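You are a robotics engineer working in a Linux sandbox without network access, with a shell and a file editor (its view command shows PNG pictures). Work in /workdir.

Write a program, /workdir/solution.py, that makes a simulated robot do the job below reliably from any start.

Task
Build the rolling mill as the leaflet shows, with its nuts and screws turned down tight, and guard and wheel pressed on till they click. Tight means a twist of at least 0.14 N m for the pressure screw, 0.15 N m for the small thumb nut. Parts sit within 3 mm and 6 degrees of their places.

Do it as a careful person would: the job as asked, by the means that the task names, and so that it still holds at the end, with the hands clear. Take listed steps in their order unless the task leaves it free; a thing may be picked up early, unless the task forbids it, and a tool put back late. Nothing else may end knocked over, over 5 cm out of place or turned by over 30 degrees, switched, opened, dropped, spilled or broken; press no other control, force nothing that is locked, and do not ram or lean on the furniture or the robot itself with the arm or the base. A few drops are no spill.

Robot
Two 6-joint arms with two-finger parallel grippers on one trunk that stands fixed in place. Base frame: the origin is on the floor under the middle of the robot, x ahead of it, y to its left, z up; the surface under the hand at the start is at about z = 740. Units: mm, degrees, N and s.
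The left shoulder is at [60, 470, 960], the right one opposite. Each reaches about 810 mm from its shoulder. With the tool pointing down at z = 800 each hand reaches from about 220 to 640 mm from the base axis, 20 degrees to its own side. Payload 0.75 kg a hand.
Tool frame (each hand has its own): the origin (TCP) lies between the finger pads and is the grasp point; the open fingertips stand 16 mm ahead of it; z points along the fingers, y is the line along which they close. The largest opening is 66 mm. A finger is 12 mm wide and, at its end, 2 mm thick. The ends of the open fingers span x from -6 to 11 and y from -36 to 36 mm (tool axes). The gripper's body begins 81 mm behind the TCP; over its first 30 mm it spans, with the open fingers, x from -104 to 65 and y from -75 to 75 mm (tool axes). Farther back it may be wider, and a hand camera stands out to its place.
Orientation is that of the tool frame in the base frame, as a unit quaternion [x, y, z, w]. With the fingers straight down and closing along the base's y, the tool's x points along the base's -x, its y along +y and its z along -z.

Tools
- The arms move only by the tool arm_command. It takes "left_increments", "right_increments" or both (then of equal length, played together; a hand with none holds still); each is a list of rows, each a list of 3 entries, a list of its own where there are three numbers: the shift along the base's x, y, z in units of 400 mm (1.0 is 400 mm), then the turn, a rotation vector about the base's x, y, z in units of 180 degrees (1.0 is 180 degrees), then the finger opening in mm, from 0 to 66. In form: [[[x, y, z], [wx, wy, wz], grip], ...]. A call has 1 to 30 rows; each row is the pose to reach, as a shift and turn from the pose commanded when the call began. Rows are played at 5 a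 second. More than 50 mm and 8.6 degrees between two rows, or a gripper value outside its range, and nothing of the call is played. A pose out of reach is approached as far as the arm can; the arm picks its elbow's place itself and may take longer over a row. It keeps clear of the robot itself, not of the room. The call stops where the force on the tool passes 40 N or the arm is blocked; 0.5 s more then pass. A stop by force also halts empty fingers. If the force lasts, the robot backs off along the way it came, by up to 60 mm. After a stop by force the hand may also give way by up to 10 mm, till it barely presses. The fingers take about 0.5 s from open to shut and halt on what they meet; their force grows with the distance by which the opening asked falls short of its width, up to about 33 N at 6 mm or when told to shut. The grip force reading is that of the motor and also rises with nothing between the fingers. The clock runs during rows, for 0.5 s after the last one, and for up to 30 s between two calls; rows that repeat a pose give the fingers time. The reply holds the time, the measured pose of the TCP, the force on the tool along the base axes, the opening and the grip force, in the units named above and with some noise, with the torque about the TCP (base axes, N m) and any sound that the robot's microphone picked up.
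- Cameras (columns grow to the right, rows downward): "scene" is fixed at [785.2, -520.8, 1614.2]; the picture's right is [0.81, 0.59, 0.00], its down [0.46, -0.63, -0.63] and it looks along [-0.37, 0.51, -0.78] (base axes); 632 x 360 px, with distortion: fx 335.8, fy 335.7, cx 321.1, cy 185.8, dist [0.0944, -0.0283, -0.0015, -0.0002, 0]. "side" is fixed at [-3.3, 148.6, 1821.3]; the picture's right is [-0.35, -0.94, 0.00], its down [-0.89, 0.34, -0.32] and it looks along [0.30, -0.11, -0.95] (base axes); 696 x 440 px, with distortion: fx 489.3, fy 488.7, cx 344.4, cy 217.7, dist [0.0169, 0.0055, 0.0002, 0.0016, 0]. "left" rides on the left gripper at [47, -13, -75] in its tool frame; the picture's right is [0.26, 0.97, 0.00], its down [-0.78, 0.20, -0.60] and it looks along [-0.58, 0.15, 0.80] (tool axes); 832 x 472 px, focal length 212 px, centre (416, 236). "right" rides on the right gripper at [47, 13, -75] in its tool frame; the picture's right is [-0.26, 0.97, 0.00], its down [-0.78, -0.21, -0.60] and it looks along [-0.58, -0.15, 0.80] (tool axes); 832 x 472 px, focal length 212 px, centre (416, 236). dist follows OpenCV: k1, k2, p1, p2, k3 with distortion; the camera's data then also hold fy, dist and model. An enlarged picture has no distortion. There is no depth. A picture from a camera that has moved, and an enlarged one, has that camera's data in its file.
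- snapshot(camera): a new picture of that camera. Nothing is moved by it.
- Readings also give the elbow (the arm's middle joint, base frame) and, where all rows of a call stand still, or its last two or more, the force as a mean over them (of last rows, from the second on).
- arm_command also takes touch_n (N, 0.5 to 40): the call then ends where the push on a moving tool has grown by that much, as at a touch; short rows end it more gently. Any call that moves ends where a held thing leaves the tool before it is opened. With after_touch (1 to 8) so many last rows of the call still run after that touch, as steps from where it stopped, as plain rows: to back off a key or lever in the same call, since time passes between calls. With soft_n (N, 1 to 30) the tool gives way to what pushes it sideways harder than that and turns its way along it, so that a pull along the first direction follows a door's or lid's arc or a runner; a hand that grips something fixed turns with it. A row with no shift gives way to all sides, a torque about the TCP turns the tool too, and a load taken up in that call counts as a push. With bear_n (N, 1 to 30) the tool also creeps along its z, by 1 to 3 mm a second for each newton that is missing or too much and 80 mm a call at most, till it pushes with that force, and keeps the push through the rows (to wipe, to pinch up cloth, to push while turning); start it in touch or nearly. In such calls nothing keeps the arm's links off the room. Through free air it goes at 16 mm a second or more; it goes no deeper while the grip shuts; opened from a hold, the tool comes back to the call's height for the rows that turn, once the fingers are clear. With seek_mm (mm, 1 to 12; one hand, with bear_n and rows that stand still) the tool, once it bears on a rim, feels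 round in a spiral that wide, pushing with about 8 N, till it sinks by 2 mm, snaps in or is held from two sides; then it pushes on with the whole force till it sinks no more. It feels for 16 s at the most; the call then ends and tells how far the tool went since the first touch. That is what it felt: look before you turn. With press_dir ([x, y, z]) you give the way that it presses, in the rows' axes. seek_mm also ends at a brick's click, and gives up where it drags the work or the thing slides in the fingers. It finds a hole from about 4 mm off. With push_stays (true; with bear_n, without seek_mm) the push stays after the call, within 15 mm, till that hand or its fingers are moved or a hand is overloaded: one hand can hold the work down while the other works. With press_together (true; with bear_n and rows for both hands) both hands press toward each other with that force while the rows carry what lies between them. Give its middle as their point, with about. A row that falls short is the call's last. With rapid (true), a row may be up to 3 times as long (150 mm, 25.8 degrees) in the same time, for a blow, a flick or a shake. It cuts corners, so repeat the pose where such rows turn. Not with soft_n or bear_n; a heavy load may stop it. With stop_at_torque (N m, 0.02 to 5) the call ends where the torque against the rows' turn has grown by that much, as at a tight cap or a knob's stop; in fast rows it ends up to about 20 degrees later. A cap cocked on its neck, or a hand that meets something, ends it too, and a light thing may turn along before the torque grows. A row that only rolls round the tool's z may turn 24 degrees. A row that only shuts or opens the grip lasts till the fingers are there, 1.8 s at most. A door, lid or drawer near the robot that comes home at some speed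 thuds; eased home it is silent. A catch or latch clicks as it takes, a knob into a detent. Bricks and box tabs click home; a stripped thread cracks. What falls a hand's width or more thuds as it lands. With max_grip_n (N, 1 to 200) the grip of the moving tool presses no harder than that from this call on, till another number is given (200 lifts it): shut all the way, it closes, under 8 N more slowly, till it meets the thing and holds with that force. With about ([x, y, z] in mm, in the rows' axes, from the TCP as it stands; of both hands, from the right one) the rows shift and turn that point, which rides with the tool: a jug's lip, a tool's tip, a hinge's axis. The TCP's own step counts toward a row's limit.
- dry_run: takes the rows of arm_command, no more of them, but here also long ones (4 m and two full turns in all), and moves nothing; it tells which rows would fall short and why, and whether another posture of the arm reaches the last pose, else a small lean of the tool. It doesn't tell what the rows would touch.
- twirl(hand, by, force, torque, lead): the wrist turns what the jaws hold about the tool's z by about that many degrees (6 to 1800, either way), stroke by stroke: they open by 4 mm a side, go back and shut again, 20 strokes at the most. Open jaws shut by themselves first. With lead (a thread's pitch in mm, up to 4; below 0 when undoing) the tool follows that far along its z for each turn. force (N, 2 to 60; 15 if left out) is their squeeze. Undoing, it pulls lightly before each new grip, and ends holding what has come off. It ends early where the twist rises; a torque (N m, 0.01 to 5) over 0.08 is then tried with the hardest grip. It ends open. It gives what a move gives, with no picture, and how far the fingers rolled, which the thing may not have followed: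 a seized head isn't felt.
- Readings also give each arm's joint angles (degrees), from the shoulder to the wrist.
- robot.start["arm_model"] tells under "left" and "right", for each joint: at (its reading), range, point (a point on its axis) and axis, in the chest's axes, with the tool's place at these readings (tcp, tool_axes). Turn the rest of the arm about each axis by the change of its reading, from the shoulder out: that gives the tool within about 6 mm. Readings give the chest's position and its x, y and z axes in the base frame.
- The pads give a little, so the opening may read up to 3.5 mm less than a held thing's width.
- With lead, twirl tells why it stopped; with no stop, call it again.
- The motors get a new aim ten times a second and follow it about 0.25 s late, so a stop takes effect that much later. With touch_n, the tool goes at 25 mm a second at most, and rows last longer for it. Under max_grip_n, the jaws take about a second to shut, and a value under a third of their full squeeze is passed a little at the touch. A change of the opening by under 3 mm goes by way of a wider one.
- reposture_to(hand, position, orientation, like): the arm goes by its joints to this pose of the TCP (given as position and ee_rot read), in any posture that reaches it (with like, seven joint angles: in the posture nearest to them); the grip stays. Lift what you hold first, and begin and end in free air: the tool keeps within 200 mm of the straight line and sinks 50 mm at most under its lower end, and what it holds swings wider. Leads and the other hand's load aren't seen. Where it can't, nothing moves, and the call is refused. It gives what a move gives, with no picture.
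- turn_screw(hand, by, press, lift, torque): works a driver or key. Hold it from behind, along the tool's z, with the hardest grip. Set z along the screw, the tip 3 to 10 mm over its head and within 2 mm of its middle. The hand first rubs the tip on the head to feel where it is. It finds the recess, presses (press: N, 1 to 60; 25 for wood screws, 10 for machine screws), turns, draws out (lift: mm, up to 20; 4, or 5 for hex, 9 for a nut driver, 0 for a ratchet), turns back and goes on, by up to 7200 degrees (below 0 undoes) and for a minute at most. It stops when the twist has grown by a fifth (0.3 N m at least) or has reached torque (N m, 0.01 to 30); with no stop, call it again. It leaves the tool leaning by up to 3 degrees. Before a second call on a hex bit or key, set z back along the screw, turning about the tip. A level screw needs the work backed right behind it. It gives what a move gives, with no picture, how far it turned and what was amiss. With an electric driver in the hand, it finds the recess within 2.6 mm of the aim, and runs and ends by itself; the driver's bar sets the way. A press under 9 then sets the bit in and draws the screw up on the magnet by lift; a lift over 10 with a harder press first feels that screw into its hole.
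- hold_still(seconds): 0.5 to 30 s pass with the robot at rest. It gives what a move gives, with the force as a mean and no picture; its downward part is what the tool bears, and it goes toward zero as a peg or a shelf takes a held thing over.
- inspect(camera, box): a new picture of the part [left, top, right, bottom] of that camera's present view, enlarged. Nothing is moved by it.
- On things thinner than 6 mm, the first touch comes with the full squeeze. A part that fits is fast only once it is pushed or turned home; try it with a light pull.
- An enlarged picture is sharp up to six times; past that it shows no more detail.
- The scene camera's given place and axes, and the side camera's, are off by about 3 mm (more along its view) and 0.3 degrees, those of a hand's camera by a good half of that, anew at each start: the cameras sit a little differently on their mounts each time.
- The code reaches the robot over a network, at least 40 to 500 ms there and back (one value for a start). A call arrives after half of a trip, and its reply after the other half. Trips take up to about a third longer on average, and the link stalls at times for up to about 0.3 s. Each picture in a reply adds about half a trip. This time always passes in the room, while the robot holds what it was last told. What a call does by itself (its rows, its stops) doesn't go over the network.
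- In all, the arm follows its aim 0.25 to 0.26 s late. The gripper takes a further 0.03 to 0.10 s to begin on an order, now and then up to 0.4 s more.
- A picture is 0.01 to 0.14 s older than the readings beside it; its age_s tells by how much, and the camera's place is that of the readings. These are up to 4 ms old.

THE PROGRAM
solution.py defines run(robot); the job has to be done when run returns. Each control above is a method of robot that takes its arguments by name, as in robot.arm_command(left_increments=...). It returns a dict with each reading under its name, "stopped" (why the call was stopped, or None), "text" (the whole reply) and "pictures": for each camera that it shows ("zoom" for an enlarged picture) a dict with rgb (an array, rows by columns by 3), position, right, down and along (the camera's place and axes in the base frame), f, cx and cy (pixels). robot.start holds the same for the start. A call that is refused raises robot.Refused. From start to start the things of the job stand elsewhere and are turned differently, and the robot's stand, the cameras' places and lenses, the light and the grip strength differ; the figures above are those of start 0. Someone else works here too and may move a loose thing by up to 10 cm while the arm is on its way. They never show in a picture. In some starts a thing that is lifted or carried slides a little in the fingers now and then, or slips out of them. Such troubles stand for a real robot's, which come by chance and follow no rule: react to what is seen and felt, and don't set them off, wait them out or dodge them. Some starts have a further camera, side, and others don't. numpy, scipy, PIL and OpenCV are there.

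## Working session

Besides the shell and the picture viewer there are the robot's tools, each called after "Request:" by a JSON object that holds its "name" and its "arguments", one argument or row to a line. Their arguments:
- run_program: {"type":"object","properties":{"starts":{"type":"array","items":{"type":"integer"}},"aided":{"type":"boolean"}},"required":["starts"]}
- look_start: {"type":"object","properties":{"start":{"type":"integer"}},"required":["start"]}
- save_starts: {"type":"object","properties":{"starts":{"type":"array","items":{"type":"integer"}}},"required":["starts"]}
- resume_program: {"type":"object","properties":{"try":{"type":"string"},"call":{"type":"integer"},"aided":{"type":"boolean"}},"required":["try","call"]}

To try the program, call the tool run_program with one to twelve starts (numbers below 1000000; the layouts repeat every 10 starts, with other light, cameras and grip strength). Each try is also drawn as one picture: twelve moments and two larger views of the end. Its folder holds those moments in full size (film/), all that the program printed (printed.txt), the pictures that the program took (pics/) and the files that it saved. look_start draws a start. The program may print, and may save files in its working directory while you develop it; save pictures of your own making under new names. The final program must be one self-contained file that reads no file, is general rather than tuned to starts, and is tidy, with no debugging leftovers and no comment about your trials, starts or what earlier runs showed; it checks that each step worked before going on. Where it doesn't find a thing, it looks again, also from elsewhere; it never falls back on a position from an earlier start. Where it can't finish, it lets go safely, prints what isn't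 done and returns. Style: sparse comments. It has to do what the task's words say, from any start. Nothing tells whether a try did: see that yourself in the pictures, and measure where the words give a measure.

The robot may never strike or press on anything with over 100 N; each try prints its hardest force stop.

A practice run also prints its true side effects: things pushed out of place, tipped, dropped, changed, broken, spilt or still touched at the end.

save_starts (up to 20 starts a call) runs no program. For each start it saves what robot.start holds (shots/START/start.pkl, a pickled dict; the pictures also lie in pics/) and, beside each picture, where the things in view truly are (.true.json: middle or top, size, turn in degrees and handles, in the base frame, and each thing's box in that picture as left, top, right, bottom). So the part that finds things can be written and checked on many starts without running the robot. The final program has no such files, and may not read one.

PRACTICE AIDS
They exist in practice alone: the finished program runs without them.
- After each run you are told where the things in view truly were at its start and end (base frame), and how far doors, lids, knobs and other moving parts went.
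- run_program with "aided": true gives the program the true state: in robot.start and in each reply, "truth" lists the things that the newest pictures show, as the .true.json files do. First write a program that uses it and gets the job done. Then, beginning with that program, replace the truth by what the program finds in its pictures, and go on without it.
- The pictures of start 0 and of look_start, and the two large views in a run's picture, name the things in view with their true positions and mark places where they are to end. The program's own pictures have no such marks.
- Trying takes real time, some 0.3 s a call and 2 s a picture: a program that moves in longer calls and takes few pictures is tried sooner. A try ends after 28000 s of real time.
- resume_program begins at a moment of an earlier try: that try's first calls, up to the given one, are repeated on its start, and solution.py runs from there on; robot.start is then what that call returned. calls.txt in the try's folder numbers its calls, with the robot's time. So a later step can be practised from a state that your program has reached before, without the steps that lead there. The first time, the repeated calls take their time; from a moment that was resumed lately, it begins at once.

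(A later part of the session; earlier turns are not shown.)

```bash
cd /workdir && cat src/40_scene.py && cat src/00_head.py
```

```text
# ---------------------------------------------------------------- the scene

FRAME_SPOTS = (480, 30), (400, 30), (580, 30), (480, 180), (480, -120)


class Scene:
    """Where things are, and how the arms truly stand."""

    def __init__(self, robot):
        self.robot = robot
        self.arms = [Arm(robot, 'left'), Arm(robot, 'right')]
        self.frames, self.sightings = [], []
        self.parts, self.boards, self.overviews = [], [], []
        self.traces, self.decoys = [], []
        far = (CELLS[..., 0] > 660) & (abs(CELLS[..., 1] - 75) < 325)
        self.backdrop = (TABLE + np.where(far, 260, 145 * (CELLS[..., 0] > 200))).astype('f4')
        self.inland, self.busy, self.unsure = None, None, False

    @property
    def frame(self):
        return self.frames[-1]

    def things(self, but=(), boards=True):
        things = [(FRAME, self.frame)] if self.frames and FRAME not in but else []
        return things + self.boards * boards + [
            (part.kind.shape, part.pose if part.seat is None else self.frame @ part.seat)
            for part in self.parts if part not in but]

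    def terrain(self, but=()):
        return Terrain(self.backdrop, self.things(but))

    def travel(self, arm, T, load=None, terrain=None, opening=None, rest=1):
        """Rises, crosses at the lowest height that is clear, and comes down to T."""
        terrain = terrain or self.terrain()
        if self.busy is not arm:
            self.park(self.busy)
            self.busy = arm
        points, clearance = hand_points(max(arm.gap, opening or 0)), 16
        if load:
            points, clearance = np.r_[points, apply(load.hold, load.shape.corners)], 20 + 14 * load.kind.heavy
        arm.bound_for = T
        least = TABLE + (75 + 20 * len(arm.mishaps)) * (norm(T[:2, 3] - arm.goal[:2, 3]) > 120)
        for z in np.arange(min(arm.goal[2, 3], T[2, 3]), TABLE + 360, 12):
            A, B = arm.raised(arm.goal, z), arm.raised(T, z)
            across = arm.fk(np.linspace(arm.joints(A), arm.joints(B), 30) + arm.errors[:6])
            if terrain.room(across, points, 14).min() > clearance and apply(across, points)[..., 2].min() > least:
                break
        path = [arm.straight(arm.goal, A, 25), arm.sweep(A, B), arm.straight(B, T, 25)]
        arm.grip, arm.trim = arm.grip if opening is None else opening, np.zeros(6)
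        if not arm.play(np.concatenate(path), rest):
            raise Trouble(f'the {arm.name} arm met something on its way')
        if rest > 2:
            arm.settle()

    def park(self, arm):
        if arm:
            self.busy = arm
            self.travel(arm, shift(250, -500 * arm.sign, TABLE + 250) @ DOWN, rest=0)
            self.busy = None

    def look(self, arm, point, distance, wrist=None, unlike=()):
        """Brings the point into view: with the least motion, the wrist as given, or unlike some earlier rays."""
        terrain, poses = self.terrain(), arm.viewpoints(point, distance)
        joints = arm.joints(poses)
        cost = arm.strain(poses) + norm(joints - arm.want, axis=1) / 30
        if wrist is not None:
            cost += norm(joints[:, (3, 5)] - wrist, axis=1) / 8
        for ray in unlike:
            cost += np.maximum(35 - angle(point - apply(poses, arm.given_mount[:3, 3]), ray), 0) / 3
        for k in np.argsort(cost)[:300]:
            if cost[k] < np.inf and terrain.room(poses[k], hand_points(OPEN), 14) > 20:
                self.travel(arm, poses[k], terrain=terrain, opening=OPEN, rest=3)
                return True
        return False

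    def note(self, view, fit):
        """Adds a sighting of the frame and fits the arms' errors and the frame's place to all."""
        to_camera = np.kron(np.eye(2), view.pose[:3, :3].T)
        spread = np.linalg.inv(to_camera @ fit.weight @ to_camera.T + 1e-4 * np.eye(6))
        weight = np.linalg.cholesky(np.linalg.inv(spread + np.diag([0.05] * 3 + [0.2] * 3) ** 2)).T
        self.sightings.append((self.arms.index(view.arm), len(self.frames) - 1, view.joints,
                               inv(view.pose) @ fit.pose, weight))
        self.adjust()
        log('note', view.arm.name, fit.score, fit.seen, 'miss', self.miss, 'err', view.arm.errors, 'frame', self.frame[:2, 3], heading(self.frame))  # DEV

    def adjust(self):
        which, stand, joints, seen, weights = map(np.array, zip(*self.sightings))
        likely = np.tile([1.5, 0.4, 0.6, 3, 1.5, 2.5] + [0.2] * 3 + [1.5] * 3, 2)

        def frames(x):
            return shift(np.c_[x[24::3], x[25::3], np.full(len(self.frames), TABLE)]) @ turn(Z, x[26::3])

        def misses(x):
            cameras = np.zeros((len(which), 4, 4))
            for k, arm in enumerate(self.arms):
                cameras[which == k] = arm.true_poses(joints[which == k], x[12 * k:12 * k + 12])[1]
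            steps = step_between(inv(cameras) @ frames(x)[stand], seen, FRAME.centre)
            weighed = (weights @ steps[..., None])[..., 0]
            weighed /= np.sqrt(1 + (weighed ** 2).mean(1, keepdims=True) / 4) ** 0.75
            return np.r_[weighed.ravel(), x[:24] / likely, (x - start)[24:] / 1000]

        start = np.concatenate([arm.errors for arm in self.arms]
                               + [(T[0, 3], T[1, 3], heading(T)) for T in self.frames])
        x = least_squares(misses, start, max_nfev=12).x
        self.arms[0].errors, self.arms[1].errors, self.frames = x[:12], x[12:24], list(frames(x))
        self.miss = misses(x)[:6 * len(which)].reshape(-1, 6).std(1).round(1)[-12:]  # DEV

    def find_frame(self, arm, spots, moved=True):
        """Looks for the frame round each spot in turn, knowing nothing of how it stands."""
        for spot in spots:
            if not self.look(arm, np.r_[spot, TABLE + 50], 380):
                continue
            view = arm.snapshot()
            for blob in blobs(blue(view), 900)[:2]:
                middle = view.ground(np.argwhere(blob).mean(0)[::-1], TABLE + 35)
                if not 250 < middle[0] < 750 or abs(middle[1]) > 350 or not self.look(arm, middle, 370):
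                    continue
                view = arm.zoom(arm.pixels(middle + grid(100, 100, (-35, 100), 300)))
                mask = blue(view)
                fits = [fit for blob in blobs(mask, 3000)[:1] for fit in
                        search(FRAME, view, mask, blob, turn(Z, np.arange(0, 360, 5)), keep=3)]
                fits += [Fit(FRAME, fit.pose @ turn(Z, 180), [view], 8) for fit in fits]
                log('find', [round(float(f.score), 2) for f in fits])  # DEV
                best = max(fits, key=lambda fit: fit.score, default=None)
                if best and best.score > 0.4:
                    if moved:
                        self.frames.append(best.pose)
                    self.note(view, best)
                    self.unsure = False
                    return
                break
        raise Trouble('the frame was not found')

    def refind_frame(self, arm):
        """Measures the frame after it has been moved, from where the hand is if it can."""
        view = arm.snapshot()
        fit = Fit(FRAME, self.frame, [view], 10, self.things(but=[FRAME], boards=False), ON_TABLE)
        log('  refind', fit.score, fit.seen, step_between(self.frame, fit.pose), fit.pose[:2, 3], heading(fit.pose))  # DEV
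        if fit.score < 0.6:
            return self.find_frame(arm, [self.frame[:2, 3], *FRAME_SPOTS])
        self.note(view, fit)
        self.unsure = False

    def calibrate(self, arm):
        for distance, wrist in ((300, (-40, 80)), (220, (35, 130)), (280, (40, -20)),
                                (200, (-30, -90)), (330, (0, -130))):
            if self.look(arm, apply(self.frame, (0, 0, 55)), distance, wrist):
                view = arm.close_up(FRAME, self.frame, 10)
                fit = Fit(FRAME, self.frame, [view], 8)
                if fit.score > 0.35:
                    self.note(view, fit)
"""Builds the rolling mill with two arms and their hand cameras (mm, degrees, N)."""
import collections
import contextlib
import copy
import functools
import itertools
import operator
import re

import cv2
import numpy as np
from scipy.optimize import least_squares
from scipy.spatial import ConvexHull, Delaunay, KDTree
from scipy.spatial.transform import Rotation

TABLE = 740.0
X, Y, Z = np.eye(3)
SIGNS = (1, -1)
norm, first = np.linalg.norm, operator.itemgetter(0)


class Trouble(Exception):
    """A step did not work out."""


# ---------------------------------------------------------------- poses

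def turn(axis, degrees):
    """Rotation about an axis as a 4x4 pose; a stack of them for an array of angles."""
    angles = np.radians(np.asarray(degrees, float))[..., None, None]
    k = np.zeros((4, 4))
    k[:3, :3] = np.cross(np.eye(3), unit(axis))
    return np.eye(4) + np.sin(angles) * k + (1 - np.cos(angles)) * (k @ k)


def shift(*offset):
    offset = np.asarray(offset[0] if len(offset) == 1 else offset, float)
    T = np.tile(np.eye(4), offset.shape[:-1] + (1, 1))
    T[..., :3, 3] = offset
    return T


def placed(T, position):
    T = np.array(T)
    T[..., :3, 3] = position
    return T


def inv(T):
    return np.linalg.inv(T)


def unit(v):
    v = np.asarray(v, float)
    return v / (norm(v, axis=-1, keepdims=True) + 1e-12)


def apply(T, points):
    moved = np.asarray(points, float) @ np.swapaxes(T[..., :3, :3], -1, -2)
    return moved + (T[..., None, :3, 3] if np.ndim(points) > 1 else T[..., :3, 3])


def angle(a, b):
    return np.degrees(np.arccos(np.clip((unit(a) * unit(b)).sum(-1), -1, 1)))


def swing(a, b):
    """The shortest rotation that takes direction a to b."""
    axis = np.cross(a, b)
    if norm(axis) < 1e-9:
        axis = np.cross(a, X if abs(unit(a)[0]) < 0.9 else Y)
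    return turn(axis, angle(a, b))


def alike(A, B):
    """Whether two attitudes differ by less than about 22 degrees."""
    return (A[..., :3, :3] * B[..., :3, :3]).sum((-1, -2)) > 2.85


def heading(T):
    return np.degrees(np.arctan2(T[1, 0], T[0, 0]))


def nudged(T, step, pivot=(0, 0, 0)):
    """T turned by step[:3] about its own point pivot and shifted by step[3:], in outer axes."""
    centre = apply(T, pivot)
    return shift(centre + step[3:]) @ turn(step[:3], norm(step[:3])) @ shift(-centre) @ T


def step_between(A, B, pivot=(0, 0, 0)):
    rotation = Rotation.from_matrix((B @ inv(A))[..., :3, :3]).as_rotvec(degrees=True)
    return np.concatenate([rotation, apply(B, pivot) - apply(A, pivot)], -1)


def blend(A, B, count):
    step = step_between(A, B)
    return np.array([nudged(A, step * k / count) for k in range(1, count + 1)])


DOWN = turn(Y, 180)
```

```bash
cd /workdir && cat src/42_survey.py && cat src/14_kinds.py
```

```text
    def spot(self, view, within=520):
        """Identifies whatever has a part's colour in a whole view and is not yet accounted for."""
        ground = view.ground(np.dstack(np.mgrid[:472, :832][::-1]), TABLE + 10)
        near = (ground[..., 0] > 200) & (norm(ground - view.pose[:3, 3], axis=2) < within)
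        if self.inland is not None:
            near &= sample(self.inland, ground) > 0
        masks = colours(view)
        for colour in ('red', 'grey', 'dark', 'brass', 'copper'):
            kinds = [SCREW, YOKE] if colour == 'dark' else [k for k in KINDS if k.colour == colour]
            tried = np.zeros(near.shape, bool)
            for _ in range(12):
                open_to = near & ~tried & view.uncovered(self.sure_things(), 3)
                blob = next((b for b in blobs(masks[colour] & open_to, 12) if part_sized(view, b, masks)), None)
                if blob is None:
                    break
                pixels, place = np.argwhere(blob)[:, ::-1], ground[blob].mean(0)
                tried |= blob
                if not self.missing() and any(norm(place - at) < 25 for shade, at in self.decoys if shade == colour):
                    continue
                slack = 14 * view.scale(place)
                zoom = view.arm.zoom(np.r_[pixels - slack, pixels + slack])
                part = self.identify(zoom, colour, carried_over(grown(blob, 1), view, zoom), kinds)
                log('  spot', colour, place, part and (part.kind.name, part.quality, part.middle))  # DEV
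                if part:
                    tried = tried & ~blob | (view.silhouette(part.thing) > 0)
                    self.enter(part)
                else:
                    self.decoys.append((colour, place))

    def sure_things(self):
        return self.things(but=[part for part in self.parts if part.quality < 0.58], boards=False)

    def identify(self, view, colour, region, kinds):
        others, mask = self.sure_things(), colours(view)[colour]
        blob = (mask > 0) & region & view.uncovered(others)
        found = recognise(view, mask, blob, kinds, others) if blob.sum() > 50 else None
        if found is None:
            return None
        kind, fit, quality = found
        if view.silhouette((kind.shape, fit.pose))[blob].mean() < 0.1:
            return None
        if kind in (LONG, SHORT):
            kind = roller_kind(view.arm.close_up(LONG.shape, fit.pose), fit.pose)
        if kind is None or quality < 0.5 and kind not in self.missing():
            return None
        fit, lead = righted(kind, fit, view, others)
        return Part(kind, fit.pose, quality, view, lead)

    def enter(self, part):
        """Adds a sighting to the parts, as a new one or as a second view of a known one."""
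        rivals = [other for other in self.parts if other.seat is None and other.same_as(part)]
        if not rivals:
            part.ground()
        best = max(rivals + [part], key=lambda p: p.quality + p.examined)
        for other in rivals + [part]:
            if other is not best and other.kind is best.kind and not best.examined:
                best.correct(other.middle - best.middle, other.spread)
                best.lead += other.belief(best.pose)
        if best.lead < 0:
            best.pose, best.lead = best.pose @ LOOKALIKES[best.kind][0], -best.lead
        self.parts = [other for other in self.parts if other not in rivals] + [best]

    def missing(self):
        """The kinds of which some parts are not found."""
        return [kind for kind in KINDS
                if sum(p.kind is kind and p.quality > 0.47 for p in self.parts) < kind.count]

    def weed(self):
        """Keeps the likeliest parts of each kind."""
        self.parts = [part for kind in KINDS for part in
                      sorted((p for p in self.parts if p.kind is kind), key=lambda p: -p.quality)[:kind.count]]

    def lose(self, part):
        log('lost', part.kind.name, part.middle)  # DEV
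        self.parts.remove(part)
        self.traces.append(part.middle)

    def overview(self, arm, x, y, pitch, yaw=0):
        T = shift(x, -y * arm.sign, TABLE + 255) @ turn(Z, yaw * arm.sign) @ turn(Y, -pitch) @ DOWN
        if arm.strain(T) == np.inf:
            return
        self.travel(arm, T, opening=OPEN, rest=2)
        view = arm.snapshot()
        if arm.table_hue is None:
            arm.table_hue = table_hue(view)
        self.overviews.append(view)
        self.spot(view)

    def survey(self):
        for arm in self.arms[::-1]:
            for x, pitch in ((400, 0), (255, 0), (490, 14), (500, 32)):
                self.overview(arm, x, 270, pitch)
        self.chart()
        self.seek()
        self.chart()

    def seek(self, kinds=KINDS):
        """Looks from more and more places until the parts of those kinds are accounted for."""
        places = [(400, 270, 0), (255, 270, 0), (470, 270, 14), (480, 270, 32), (330, 90, 5, 40),
                  (440, 110, 25, 40), (270, 470, 0), (440, 470, 8), (540, 450, 25), (250, 90, 0, 40),
                  (380, 300, 10, 60), (380, 300, 10, -60)]
        for place, arm in itertools.product(places[4:] + places[:4], self.arms):
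            if not set(kinds) & set(self.missing()):
                return
            self.overview(arm, *place)

    def track(self):
        """Looks, from several sides, round the places where parts have gone astray."""
        while self.traces:
            point, unlike = np.r_[self.traces.pop()[:2], TABLE + 15], []
            arms = sorted(self.arms, key=lambda arm: norm(point - arm.shoulder) - 150 * (arm is self.busy))
            for arm, distance in zip(np.repeat(arms, (3, 2)), (260, 230, 300, 260, 230)):
                if self.missing() and self.look(arm, point, distance, unlike=unlike):
                    view = arm.snapshot()
                    unlike.append(point - view.pose[:3, 3])
                    self.update(view, 480)

    def chart(self):
        """Works out the boards' places, the table's extent, and what else stands on it."""
        self.weed()
        masks = [colours(view) for view in self.overviews]
        wood = charted(self.overviews, [m['wood'] for m in masks], TABLE + 8) > 0.3
        outlines = [cv2.minAreaRect(CELLS[blob].astype('f4')) for blob in blobs(grown(grown(wood, -2), 2), 1200)[:3]]
        poses = [shift(*centre, TABLE) @ turn(Z, slant + k * 90) for centre, _, slant in outlines for k in range(4)]
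        self.boards = []
        for shape, kind, holder in zip(BOARDS, (LONG, WHEEL), ((35, 5, 33), (90, -92, 56))):
            for part in [part for part in self.parts if part.kind is kind][:bool(poses)]:
                T = min(poses, key=lambda T: norm(apply(T, holder) - part.middle))
                views = sorted(self.overviews, key=lambda v: -v.edges(shape, T)[3] * v.scale(T[:3, 3]))
                fit = Fit(shape, T, views[:1], 14, self.things(boards=False), prior=ON_TABLE)
                log('board', fit.score, fit.seen, step_between(T, fit.pose), fit.pose[:3, 3], heading(fit.pose))  # DEV
                self.boards.append((shape, levelled(fit.pose)))
        bare = [grown(grown(m['table'], -1), 1) | ~view.uncovered(self.things(), 3)
                for view, m in zip(self.overviews, masks)]
        clear = blobs(grown(grown(charted(self.overviews, bare, TABLE) > 0.45, -2), 2), 1)[0]
        top = np.zeros(clear.shape, 'u1')
        footprint(top, CELLS[clear], 1, CELL)
        self.inland = CELL * cv2.distanceTransform(grown(top, 1), cv2.DIST_L2, 5)
        unknown = grown(grown((top.cumsum(0) > 3) & ~clear, -7), 7)
        rise = np.zeros(unknown.shape, 'f4')
        for k in range(1, len(rise)):
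            rise[k] = unknown[k] * np.clip(rise[k - 1] + 1.8 * CELL, 15, 260)
        self.backdrop = TABLE + rise

    def floor(self, points):
        """The height of the table, or of a board, under each point."""
        heights = np.full(points.shape[:-1], TABLE)
        for shape, T in self.boards:
            heights[(abs((points[..., :2] - T[:2, 3]) @ T[:2, :2]) < shape.solids[0].max(0)[:2]).all(-1)] += 8.6
        return heights

    def bedded(self, part):
        """A part's pose without the few mm by which it seems to float or to sink into its floor."""
        corners = apply(part.pose, part.kind.shape.corners)
        gap = (corners[:, 2] - self.floor(corners)).min()
        return shift(0, 0, -gap if abs(gap) < 6 else 0) @ part.pose

    def examine(self, arm, part, reach=12, least=0.33):
        """Measures a loose part anew from where the hand is; False if it is not there."""
        kind, others = part.kind, self.things(but=[part], boards=False)
        view = arm.close_up(kind.shape, part.pose, reach)
        fit = Fit(kind.shape, part.pose, [view], reach / 2, others)
        if FRAME.distance(apply(inv(self.frame), part.middle)) < 30 and part.middle[2] > TABLE + 55:
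            quality = 0.8 * fit.score * (fit.seen > 0.2)
        else:
            mask, outline = colours(view)[kind.colour], view.silhouette(part.thing)
            blob = (grown(outline, reach * view.scale(part.middle) / 3) & mask & view.uncovered(others)) > 0
            if blob.sum() < 50:
                return False
            lowest = apply(part.pose, kind.shape.corners)[:, 2].min()
            fits = search(kind.shape, view, mask, blob, [placed(part.pose, 0)], others, 1, lowest) + [fit]
            quality, fit = max(((likeness(kind, fit, view, mask, others), fit) for fit in fits), key=first)
            again = recognise(view, mask, blob, [kind], others) if quality < 0.58 else None
            if again and again[2] > 1.1 * quality:
                _, fit, quality = again
        log('  examine', kind.name, quality, np.array(getattr(fit, 'info', 0)), step_between(part.pose, fit.pose, kind.shape.centre))  # DEV
        if quality < least:
            show(view, [(kind.shape, fit.pose)], others)  # DEV
            return False
        fit, part.lead = righted(kind, fit, view, others, part.belief(fit.pose))
        part.pose, part.spread = fit.pose, Part(kind, fit.pose, quality, view).spread
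        part.quality, part.examined = max(quality, 0.6), True
        show(view, [part.thing], others)  # DEV
        return True

    def make_sure(self, arm, part):
        """Looks at a part from other sides while it is in doubt which way round it lies."""
        unlike = [part.middle - arm.camera[:3, 3]]
        while part.kind in LOOKALIKES and part.lead < 10 + part.kind.shape.radius / 3 and len(unlike) < 3:
            if not self.look(arm, part.middle, 130 + part.kind.shape.radius, unlike=unlike):
                break
            unlike.append(part.middle - arm.camera[:3, 3])
            self.examine(arm, part, least=0.45)
        return len(unlike) == 1

    def update(self, view, within, target=None):
        """Takes in what has gone from the nearer part of a whole view, and what has come into it."""
        masks = colours(view)
        masks['copper'] = masks['brass'] = masks['copper'] | masks['brass']
        for part in [p for p in self.parts if p.seat is None and norm(p.middle - view.pose[:3, 3]) < within]:
            corners = apply(part.pose, part.kind.shape.corners)
            if part is not target and view.sees(corners, self.things(but=[part], boards=False)).mean() > 0.9:
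                body = view.silhouette(part.thing)
                if masks[part.kind.colour][grown(body, 7 * view.scale(part.middle)) > 0].sum() < 0.12 * body.sum():
                    self.lose(part)
        self.spot(view, within)

    def review(self, arm, target):
        """Measures anew what stands close to a part that is about to be grasped."""
        for part in [p for p in self.parts if p is not target and p.seat is None]:
            corners = apply(part.pose, part.kind.shape.corners)
            close = target.kind.shape.distance(apply(inv(target.pose), corners)).min() < 30
            if close and arm.sees(corners).mean() > 0.7:
                self.examine(arm, part, least=0.5)
        self.update(arm.snapshot(), 260, target)

    def sight_frame(self, arm, focus, reach=6):
        """The frame's pose as this hand's camera has it, with most weight on the given points of it."""
        others = self.things(but=[FRAME], boards=False)
        views = [arm.snapshot(), arm.zoom(arm.pixels(apply(self.frame, focus)))]
        fit = Fit(FRAME, self.frame, views[:1], reach, others, ON_TABLE)
        fit = Fit(FRAME, fit.pose, views, 1.5, others, ON_TABLE)
        log('  frame', fit.score, fit.seen, step_between(self.frame, fit.pose, np.mean(focus, 0)))  # DEV
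        [show(view, [(FRAME, fit.pose)], others) for view in views]  # DEV
        self.unsure = fit.score < 0.55
        if fit.score < 0.35:
            raise Trouble('the frame is not where it was')
        if fit.score > 0.65 and norm(step_between(self.frame, fit.pose)[2:5]) > 4:
            self.frames.append(levelled(fit.pose))
        return fit.pose


def levelled(T):
    return shift(*T[:2, 3], TABLE) @ turn(Z, heading(T))


def table_hue(view):
    ground = view.ground(np.dstack(np.mgrid[:472, :832][::-1]), TABLE)
    shades = hues(view, 1)[view.uncovered(margin=4) & (abs(ground[..., :2] - (480, 0)) < (140, 560)).all(2)]
    return np.median(shades[(shades[:, 0] < 0.03) & (shades[:, 1] > -0.12)], 0)


def blue(view):
    red, green, blue = np.moveaxis(np.log(cv2.GaussianBlur(view.rgb, (0, 0), 1.0) + 6.0), -1, 0)
    return ((blue - red > 0.3) & (blue - green > 0.12)).astype('f4')


# ---------------------------------------------------------------- kinds of parts

class Kind:
    """rests: (attitude, the yaw within which it looks different); twins: turns that change nothing."""

    def __init__(self, name, count, shape, colour, rests, twins, pinches, balance=None, steady=4):
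        self.name, self.count, self.shape, self.colour = name, count, shape, colour
        self.rests, self.steady, self.twins, self.pinches = rests, steady, np.array(twins), pinches
        self.balance = shape.centre if balance is None else np.array(balance)
        self.heavy = 'roller' in name
        self.clearest = 0.65 if self.heavy or name == 'wheel' else 0.85

    def attitudes(self, leaning=False):
        if leaning:
            leans = [turn(axis, 24) for axis in (X, Y, -X, -Y)]
            return np.concatenate([turn(Z, np.arange(0, 360, 15)) @ lean @ rest
                                   for rest, yaw in self.rests for lean in leans[:max(yaw // 90, 1)]])
        return np.concatenate([turn(Z, np.arange(0, yaw, 12)) @ rest for rest, yaw in self.rests])

    def grasps(self):
        """Tool poses in the part's axes, their widths, how poor a hold each gives, and if it hides the part's foot."""
        pad, found = grid(5.5, (0, 0), (-9, 15.5), 1.8), []
        for axis, width, centres in self.pinches:
            across = np.roll(axis, 1)
            start = np.eye(4)
            start[:3, :3] = np.c_[np.cross(axis, across), axis, across]
            skin = [pad + (0, side * (width / 2 - 0.7), 0) for side in SIGNS]
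            for centre, slant in itertools.product(centres, range(0, 360, 10)):
                poses = shift(centre) @ turn(axis, slant) @ start @ shift(np.outer(np.arange(-62, 4, 2.0), Z))
                touch = np.logical_and(*(self.shape.distance(apply(poses, side)) < 0 for side in skin))
                for k in touch.any(1).argmax() + np.array([2, 3, 4, 6, 9]):
                    if k >= len(poses) or touch[k].sum() < 10:
                        continue
                    lever = norm(np.cross(apply(poses[k], pad[touch[k]].mean(0)) - self.balance, axis))
                    shallow = max(pad[touch[k], 2].min() - 7, 0)
                    cost = 30 / touch[k].sum() + lever * self.shape.radius / 1200 + (shallow / 3) ** 2
                    found += [(tool, width, cost, self.hides_foot(tool)) for tool in poses[k] @ HALF_TURNS @ shift(-PAD)
                              if self.shape.distance(apply(tool, hand_points(width + 3))).min() > 0.3]
        return [np.array(column) for column in zip(*found)]

    def hides_foot(self, tool):
        if self not in TALL:
            return False
        foot = self.shape.points[self.shape.points[:, 2] < 1]
        return np.any([self.shape.hides(foot, eye) for eye in apply(tool, EYES)], 0).mean() > 0.85


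def about(point, T):
    return shift(point) @ T @ shift(-np.array(point))


UPRIGHT, UPENDED, ON_SIDE, ON_END = np.eye(4), turn(X, 180), turn(Y, 90), turn(X, 90)
HALF_TURNS = turn(Z, [0, 180])
SPINS = np.arange(0, 360, 15)

HALF = Kind('half bearing', 4, bearing_shape(16, [16]), 'copper',
            [(UPRIGHT, 180), (UPENDED, 180), (ON_SIDE, 360), (ON_END, 360)], HALF_TURNS,
            [(X, 25, [(0, 0, 4.5), (0, 13, 8)]), (Y, 42, [(0, 0, 8)]), (Z, 16, [(0, 13, 8)])])
DOUBLE = Kind('double bearing', 2, bearing_shape(33.2, [0, 33.2]), 'brass',
              [(UPRIGHT, 180), (ON_SIDE, 180), (ON_END, 180)],
              [*HALF_TURNS, *about((0, 0, 16.6), UPENDED @ HALF_TURNS)],
              [(X, 25, [(0, 0, 16.6), (0, 13, 24), (0, -13, 24)]), (Y, 42, [(0, 0, 16.6)]),
               (Z, 33.2, [(0, 13, 16.6)])])
LONG, SHORT = (Kind(name + ' roller', 1, shape, 'grey', [(UPRIGHT, 360)], turn(X, SPINS),
                    [(Y, 32, [(-7, 0, 0)])], (-7, 0, 0))
               for name, shape in (('long', roller_shape(73, stub=True)), ('short', roller_shape(60))))
FEED = Kind('feed table', 2, feed_shape(), 'grey',
            [(UPRIGHT, 180), (UPENDED, 180), (turn(Y, 74.9), 360), (turn(X, 59.1), 360)], HALF_TURNS,
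            [(X, 43.8, [(0, y, 60.5) for y in (0, 18, 34)]), (X, 13.9, [(0, 0, 35)]), (Y, 13.9, [(0, 0, 35)])],
            (0, 0, 50), steady=2)
GUARD = Kind('guard', 1, guard_shape(), 'brass',
             [(UPRIGHT, 360), (ON_SIDE, 360), (turn(Y, -90), 360), (ON_END, 360), (turn(X, -90), 360)], [UPRIGHT],
             [(Y, 49, [(0, 0, z) for z in (90, 75, 50)]), (X, 20.4, [(0, y, z) for y in (22, -22) for z in (92, 70)])])
YOKE = Kind('yoke', 2, yoke_shape(), 'grey', [(UPRIGHT, 180), (ON_END, 360), (turn(X, 175), 180), (ON_SIDE, 360)],
            HALF_TURNS, [(X, 20, [(0, y, 7) for y in (0, 18, 34)]), (Z, 14, [(0, y, 7) for y in (22, 36)])], steady=2)
NUT = Kind('nut', 4, nut_shape(), 'brass', [(UPRIGHT, 1), (UPENDED, 1), (ON_END, 360), (turn(X, 52), 360)],
           turn(Z, SPINS), [(Y, 22.3, [(0, 0, 10)])], (0, 0, 9), steady=3)
SCREW = Kind('pressure screw', 2, screw_shape(), 'grey', [(UPRIGHT, 1), (UPENDED, 1), (turn(X, 76.8), 360)],
             turn(Z, SPINS), [(Y, 29.4, [(0, 0, 53.6)])], (0, 0, 45), steady=3)
WHEEL = Kind('wheel', 1, wheel_shape(), 'red', [(UPRIGHT, 360), (ON_SIDE, 1), (turn(Y, -90), 1)],
             turn(X, SPINS), [(X, 12.2, [(0, 0, 30)])], (0, 0, 0), steady=0)
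TALL, SNAPPING = (FEED, GUARD, SCREW), (GUARD, WHEEL)
# Turns after which a part looks nearly, but not quite, the same, and which of its axes they reverse.
LOOKALIKES = {HALF: (about((0, 0, 8), UPENDED), 2), YOKE: (about((0, 0, 7), UPENDED), 2),
              NUT: (about((0, 0, 10), UPENDED), 2), GUARD: (HALF_TURNS[1], 0), WHEEL: (HALF_TURNS[1], 0)}
KINDS = LONG, SHORT, FEED, GUARD, WHEEL, YOKE, SCREW, DOUBLE, HALF, NUT
```

```bash
cd /workdir && cat src/50_plan.py && cat tools/ed.py
```

```text
# ---------------------------------------------------------------- planning

class Seat:
    """A part's place on the frame. It goes in along way: over travel, the last entry of it guided.

    It may be let go early by so much; a thread stops it that far short.
    """

    def __init__(self, kind, pose, travel, entry, early=0, thread=0, way=-Z):
        self.kind, self.pose, self.way = kind, pose, way
        self.travel, self.entry, self.early, self.thread = travel, entry, early, thread

    def short(self, distance):
        return shift(-self.way * distance) @ self.pose


CHEEKS = 45.5, -45.5
STEPS = [[Seat(HALF, shift(x, 0, 44), 70, 70, early=18) for x in CHEEKS],
         [Seat(LONG, shift(0, 0, 60), 71, 14)],
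         [Seat(DOUBLE, shift(x, 0, 60), 54, 54, early=12) for x in CHEEKS],
         [Seat(SHORT, shift(0, 0, 93.2), 38, 14)],
         [Seat(HALF, shift(x, 0, 109.2) @ UPENDED, 21, 21, early=12) for x in CHEEKS],
         [Seat(FEED, shift(0, 58 * side, 16), 20, 20) for side in SIGNS],
         [Seat(GUARD, shift(-70.6, 0, 16), 96, 10)],
         [Seat(YOKE, shift(x, 0, 114), 27, 27, early=8) for x in CHEEKS],
         [Seat(NUT, shift(x, 34 * side, 128), 13, 13, thread=6.5) for x in CHEEKS for side in SIGNS],
         [Seat(SCREW, shift(x, 0, 109.2), 22.3, 22.3, thread=8) for x in CHEEKS],
         [Seat(WHEEL, shift(83, 0, 60), 15, 15, way=-X)]]
SEATS = sum(STEPS, [])

# Tool poses in the wheel's axes with the edges of the fingertips, that far apart, on the hub's face.
HUB_GAP = 16.5
HUB_PUSHES = np.concatenate([shift(7.5, 0, 0) @ turn(X, np.arange(-60, 61, 15)) @ turn(Y, slant) @ DOWN
                             @ turn(Z, spin) @ shift(-edge, 0, -16)
                             for slant in (45, 55, 65) for spin, edge in ((0, 10), (180, -2.5))])

# Where a nut or screw stands between the pads while it is turned, in the tool's axes.
AXLE = np.array([3.0, 0, 11])
TRANSFER = 7.0
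# How much wider than the part the jaws open, the margin that they then keep sideways and below, and the cost.
LEEWAYS = (12, 4, 2, 0.0), (8, 2, 1.3, 1.5), (5, 1, 0.9, 4.0), (4, 0, -2.5, 12.0)


def wind_grips(kind):
    """Tool poses in the axes of a nut or screw for turning it."""
    return shift(kind.pinches[0][2][0]) @ DOWN @ turn(Z, SPINS) @ shift(-AXLE)


def crowding(terrain, tools, width, leeways):
    """The cost of what stands round each tool pose, and how far the jaws may open there."""
    cost, opening, left = np.full(len(tools), np.inf), np.zeros(len(tools)), np.arange(len(tools))
    left = left[terrain.room(tools, BODY_POINTS, 4 * leeways[-1][1] + 1) > leeways[-1][2] + 3]
    tight = 2.0 * (terrain.room(tools[left], BODY_POINTS, 12) < 10)
    for spare, margin, below, price in leeways[::-1]:
        gap = min(width + spare, OPEN)
        fits = terrain.room(tools[left], finger_skin(gap), margin) > below
        left, tight = left[fits], tight[fits]
        cost[left], opening[left] = price + tight, gap
    return cost, opening


class Holds:
    """For each grasp of a part at some pose: what it costs an arm, and the best of its twin tool poses.

    With a load, its own grasp is the only one, and may use up the reserves that planning keeps.
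    Askew, the hand comes turned by that much, and the part follows as the jaws shut.
    """

    def __init__(self, arm, kind, pose, terrain, back=40 * Z, early=0, every=1, near=None, load=None, askew=0):
        grasps, widths = (column[::every] for column in kind.grasps[:2])
        if load:
            grasps, widths = inv(load.hold)[None], np.array([load.width])
        tools = pose @ kind.twins[:, None] @ grasps
        cost = np.where(tools[..., 2, 2] < (0.1 if load else -0.1), np.maximum(tools[..., 2, 2] + 0.6, 0) * 6, np.inf)
        for T in arm.mishaps:
            cost += 3 * (alike(tools, T) & (norm(tools[..., :2, 3] - T[:2, 3], axis=-1) < 50))
        if askew:
            tools = placed(turn(Z, askew) @ tools, apply(tools, PAD)) @ shift(-PAD)
            cost += np.where(abs(tools[..., 2, 1]) < 0.25, 3 + abs(askew) / 5, np.inf)
            widths = np.minimum(widths + 20, OPEN - 5)
        if near is not None:
            cost[~alike(tools, near)] = np.inf
        for offset in (0 * back, back):
            able = cost < np.inf
            cost[able] += arm.strain(shift(offset) @ tools[able], 0 if load else 4, kind.heavy) / 2
        if len(cost) > 8 and not load:
            cost[cost > np.sort(cost, 0)[7]] = np.inf
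        if askew:
            able = np.nonzero(cost < np.inf)
            fingers = (inv(pose) @ tools[able] @ shift(np.outer(side * (widths[able[1]] + 5) / 2, Y)) for side in SIGNS)
            near, far = (kind.shape.distance(apply(T, FINGER_POINTS[:150] * (1, side, 1))).min(1)
                         for side, T in zip(SIGNS, fingers))
            tools[able] = tools[able] @ shift(np.outer((far - near) / 2, Y))
            cost[able] += np.where(near + far > 4, 0, np.inf)
        room, opening, short = np.full(cost.shape, np.inf), np.zeros(cost.shape), np.zeros(cost.shape)
        for width, distance in itertools.product(np.unique(widths), np.linspace(0, early, early // 3 + 1)):
            able = np.nonzero((cost < np.inf) & (widths == width) & (room > distance / 4))
            price, gap = crowding(terrain, shift(unit(back) * distance) @ tools[able], width, LEEWAYS[:3 + bool(load)])
            better = price + distance / 4 < room[able]
            at = tuple(index[better] for index in able)
            room[at], opening[at], short[at] = price[better] + distance / 4, gap[better], distance
        best = np.argmin(cost + room, 0), np.arange(len(grasps))
        self.twin, self.askew = kind.twins[best[0]], askew
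        self.cost, self.tool, self.opening, self.early = (cost + room)[best], tools[best], opening[best], short[best]


def pickings(arm, kind, pose, terrain, **options):
    """The holds to pick a part up with: square on, unless those are poor."""
    holds = [Holds(arm, kind, pose, terrain, **options)]
    if holds[0].cost.min() > 7 and norm(pose[:3, 3] - arm.shoulder) < 860:
        holds += [Holds(arm, kind, pose, terrain, askew=askew, **options) for askew in (12, -12, 21, -21, 30, -30, 40, -40)]
    return min(holds, key=lambda holds: holds.cost.min())


class Planner:
    def __init__(self, scene):
        self.scene = scene

    def at_seat(self, arm, seat, terrain, frame=None, every=1, load=None):
        frame = self.scene.frame if frame is None else frame
        back = -frame[:3, :3] @ seat.way * (seat.travel - seat.thread + 20)
        holds = Holds(arm, seat.kind, frame @ seat.short(seat.thread), terrain, back, seat.early, every, load=load)
        if not load:
            holds.cost += 4 * seat.kind.grasps[3][::every] + 5 * bool(seat.thread) * (1 + holds.tool[:, 2, 2])
        return holds

    def free_spots(self, radius, terrain, keep_clear, depth):
        """Places on level ground with room for that radius, spread over what the arms reach."""
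        points = CELLS[::3, ::3].reshape(-1, 2)
        floors = self.scene.floor(points[:, None] + circle((0, 0, 0), Z, radius + 4, 8)[:, :2])
        room = np.array([terrain.height(points, radius + margin) < floors[:, 0] + height
                         for margin, height in ((4, 1), (10, 1), (25, 20), (45, 50), (75, 90))])
        able = (room[0] & (np.ptp(floors, axis=1) == 0) & (abs(points[:, 1]) < 500)
                & (sample(self.scene.inland, points) > radius + 20))
        if keep_clear is not None:
            able &= KDTree(keep_clear[:, :2]).query(points)[0] > radius + 25
            able &= Delaunay(keep_clear[keep_clear[:, 2] < TABLE + 1, :2]).find_simplex(points) < 0
        reach = np.transpose([norm(points - arm.shoulder[:2], axis=1) for arm in self.scene.arms])
        base = np.where(able, abs(reach - 450).min(1) / 100 - 2 * room.sum(0) + (floors[:, 0] > TABLE), np.inf)
        spots = []
        for wish in ((520, 520), (470, 630), (630, 470), (545, 620), (620, 545), (440, 1100), (1100, 440)) * depth:
            cost = base + (np.maximum(reach - wish, 0) ** 2).sum(1) / 900
            if cost.min() < np.inf:
                spots.append(np.r_[points[cost.argmin()], floors[cost.argmin(), 0]])
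                base[norm(points - spots[-1][:2], axis=1) < 28] = np.inf
        return spots

    def stops(self, kind, terrain, keep_clear=None, depth=1, rests=None):
        """Poses in which a part can be set down on its way."""
        shape, stops = kind.shape, []
        for rest, yaws in rests or kind.rests[:kind.steady]:
            corners = apply(resting(shape, rest, (0, 0), 0), shape.corners)
            foot = corners[corners[:, 2] < (40 if keep_clear is None else np.inf), :2]
            stops += [resting(shape, turn(Z, yaw) @ rest, spot, spot[2])
                      for spot in self.free_spots(int(norm(foot, axis=1).max()), terrain, keep_clear, depth)
                      for yaw in range(0, yaws, 30)]
        return [T for T in stops if terrain.room(T, shape.points[::5], 4) > -1]

    def route(self, part, seat, keep_clear=None, frame=None):
        """The cost of taking a part to its seat, the arm for the first leg, and where that leg ends.

        With some points to keep clear, the first leg ends on the table and away from them.
        """
        kind, arms, terrain = part.kind, self.scene.arms, self.scene.terrain([part])
        pose, poor = self.scene.bedded(part), kind.grasps[2]
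        site = (terrain, None) if frame is None else (Terrain(self.scene.backdrop, []), frame)
        routes = [(np.inf, None, None)]
        if keep_clear is None:
            routes += [(np.min(pickings(arm, kind, pose, terrain).cost + poor + self.at_seat(arm, seat, *site).cost),
                        arm, seat) for arm in arms]
        every = len(poor) // 350 * 2 + 1
        for depth, enough in ((1, TRANSFER + 4), (4, 4 * TRANSFER + 4)):
            if min(routes, key=first)[0] < enough:
                break
            start = np.array([pickings(arm, kind, pose, terrain, every=every).cost + poor[::every] for arm in arms])
            end = np.array([self.at_seat(arm, seat, *site, every).cost + poor[::every] for arm in arms])
            stops = self.stops(kind, terrain, keep_clear, depth) if start.min() < np.inf else []
            if stops:
                halts = np.array([[Holds(arm, kind, T, terrain, every=every).cost for arm in arms] for T in stops])
                to_go = (halts + end).min((1, 2)) + TRANSFER
                onward = (halts + to_go[:, None, None]).min(0) + poor[::every]
                to_go = np.minimum(to_go, (halts + onward).min((1, 2)) + TRANSFER)
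                totals = (halts + start).min(2) + np.minimum(to_go, np.inf if keep_clear is None else 50)[:, None]
                stop, arm = np.unravel_index(totals.argmin(), totals.shape)
                routes.append((totals.min(), arms[arm], stops[stop]))
        return min(routes, key=first)
def sub(f,a,b,n=1):
    f='/workdir/src/'+f if not f.startswith('/') else f
    t=open(f).read(); assert a in t,(f,a); open(f,'w').write(t.replace(a,b,n))
def between(f,a,b,new):
    """replace from the start of a up to (not including) b; b=None: to the end"""
    f='/workdir/src/'+f; t=open(f).read(); i=t.index(a); j=len(t) if b is None else t.index(b,i+1); open(f,'w').write(t[:i]+new+t[j:])
```

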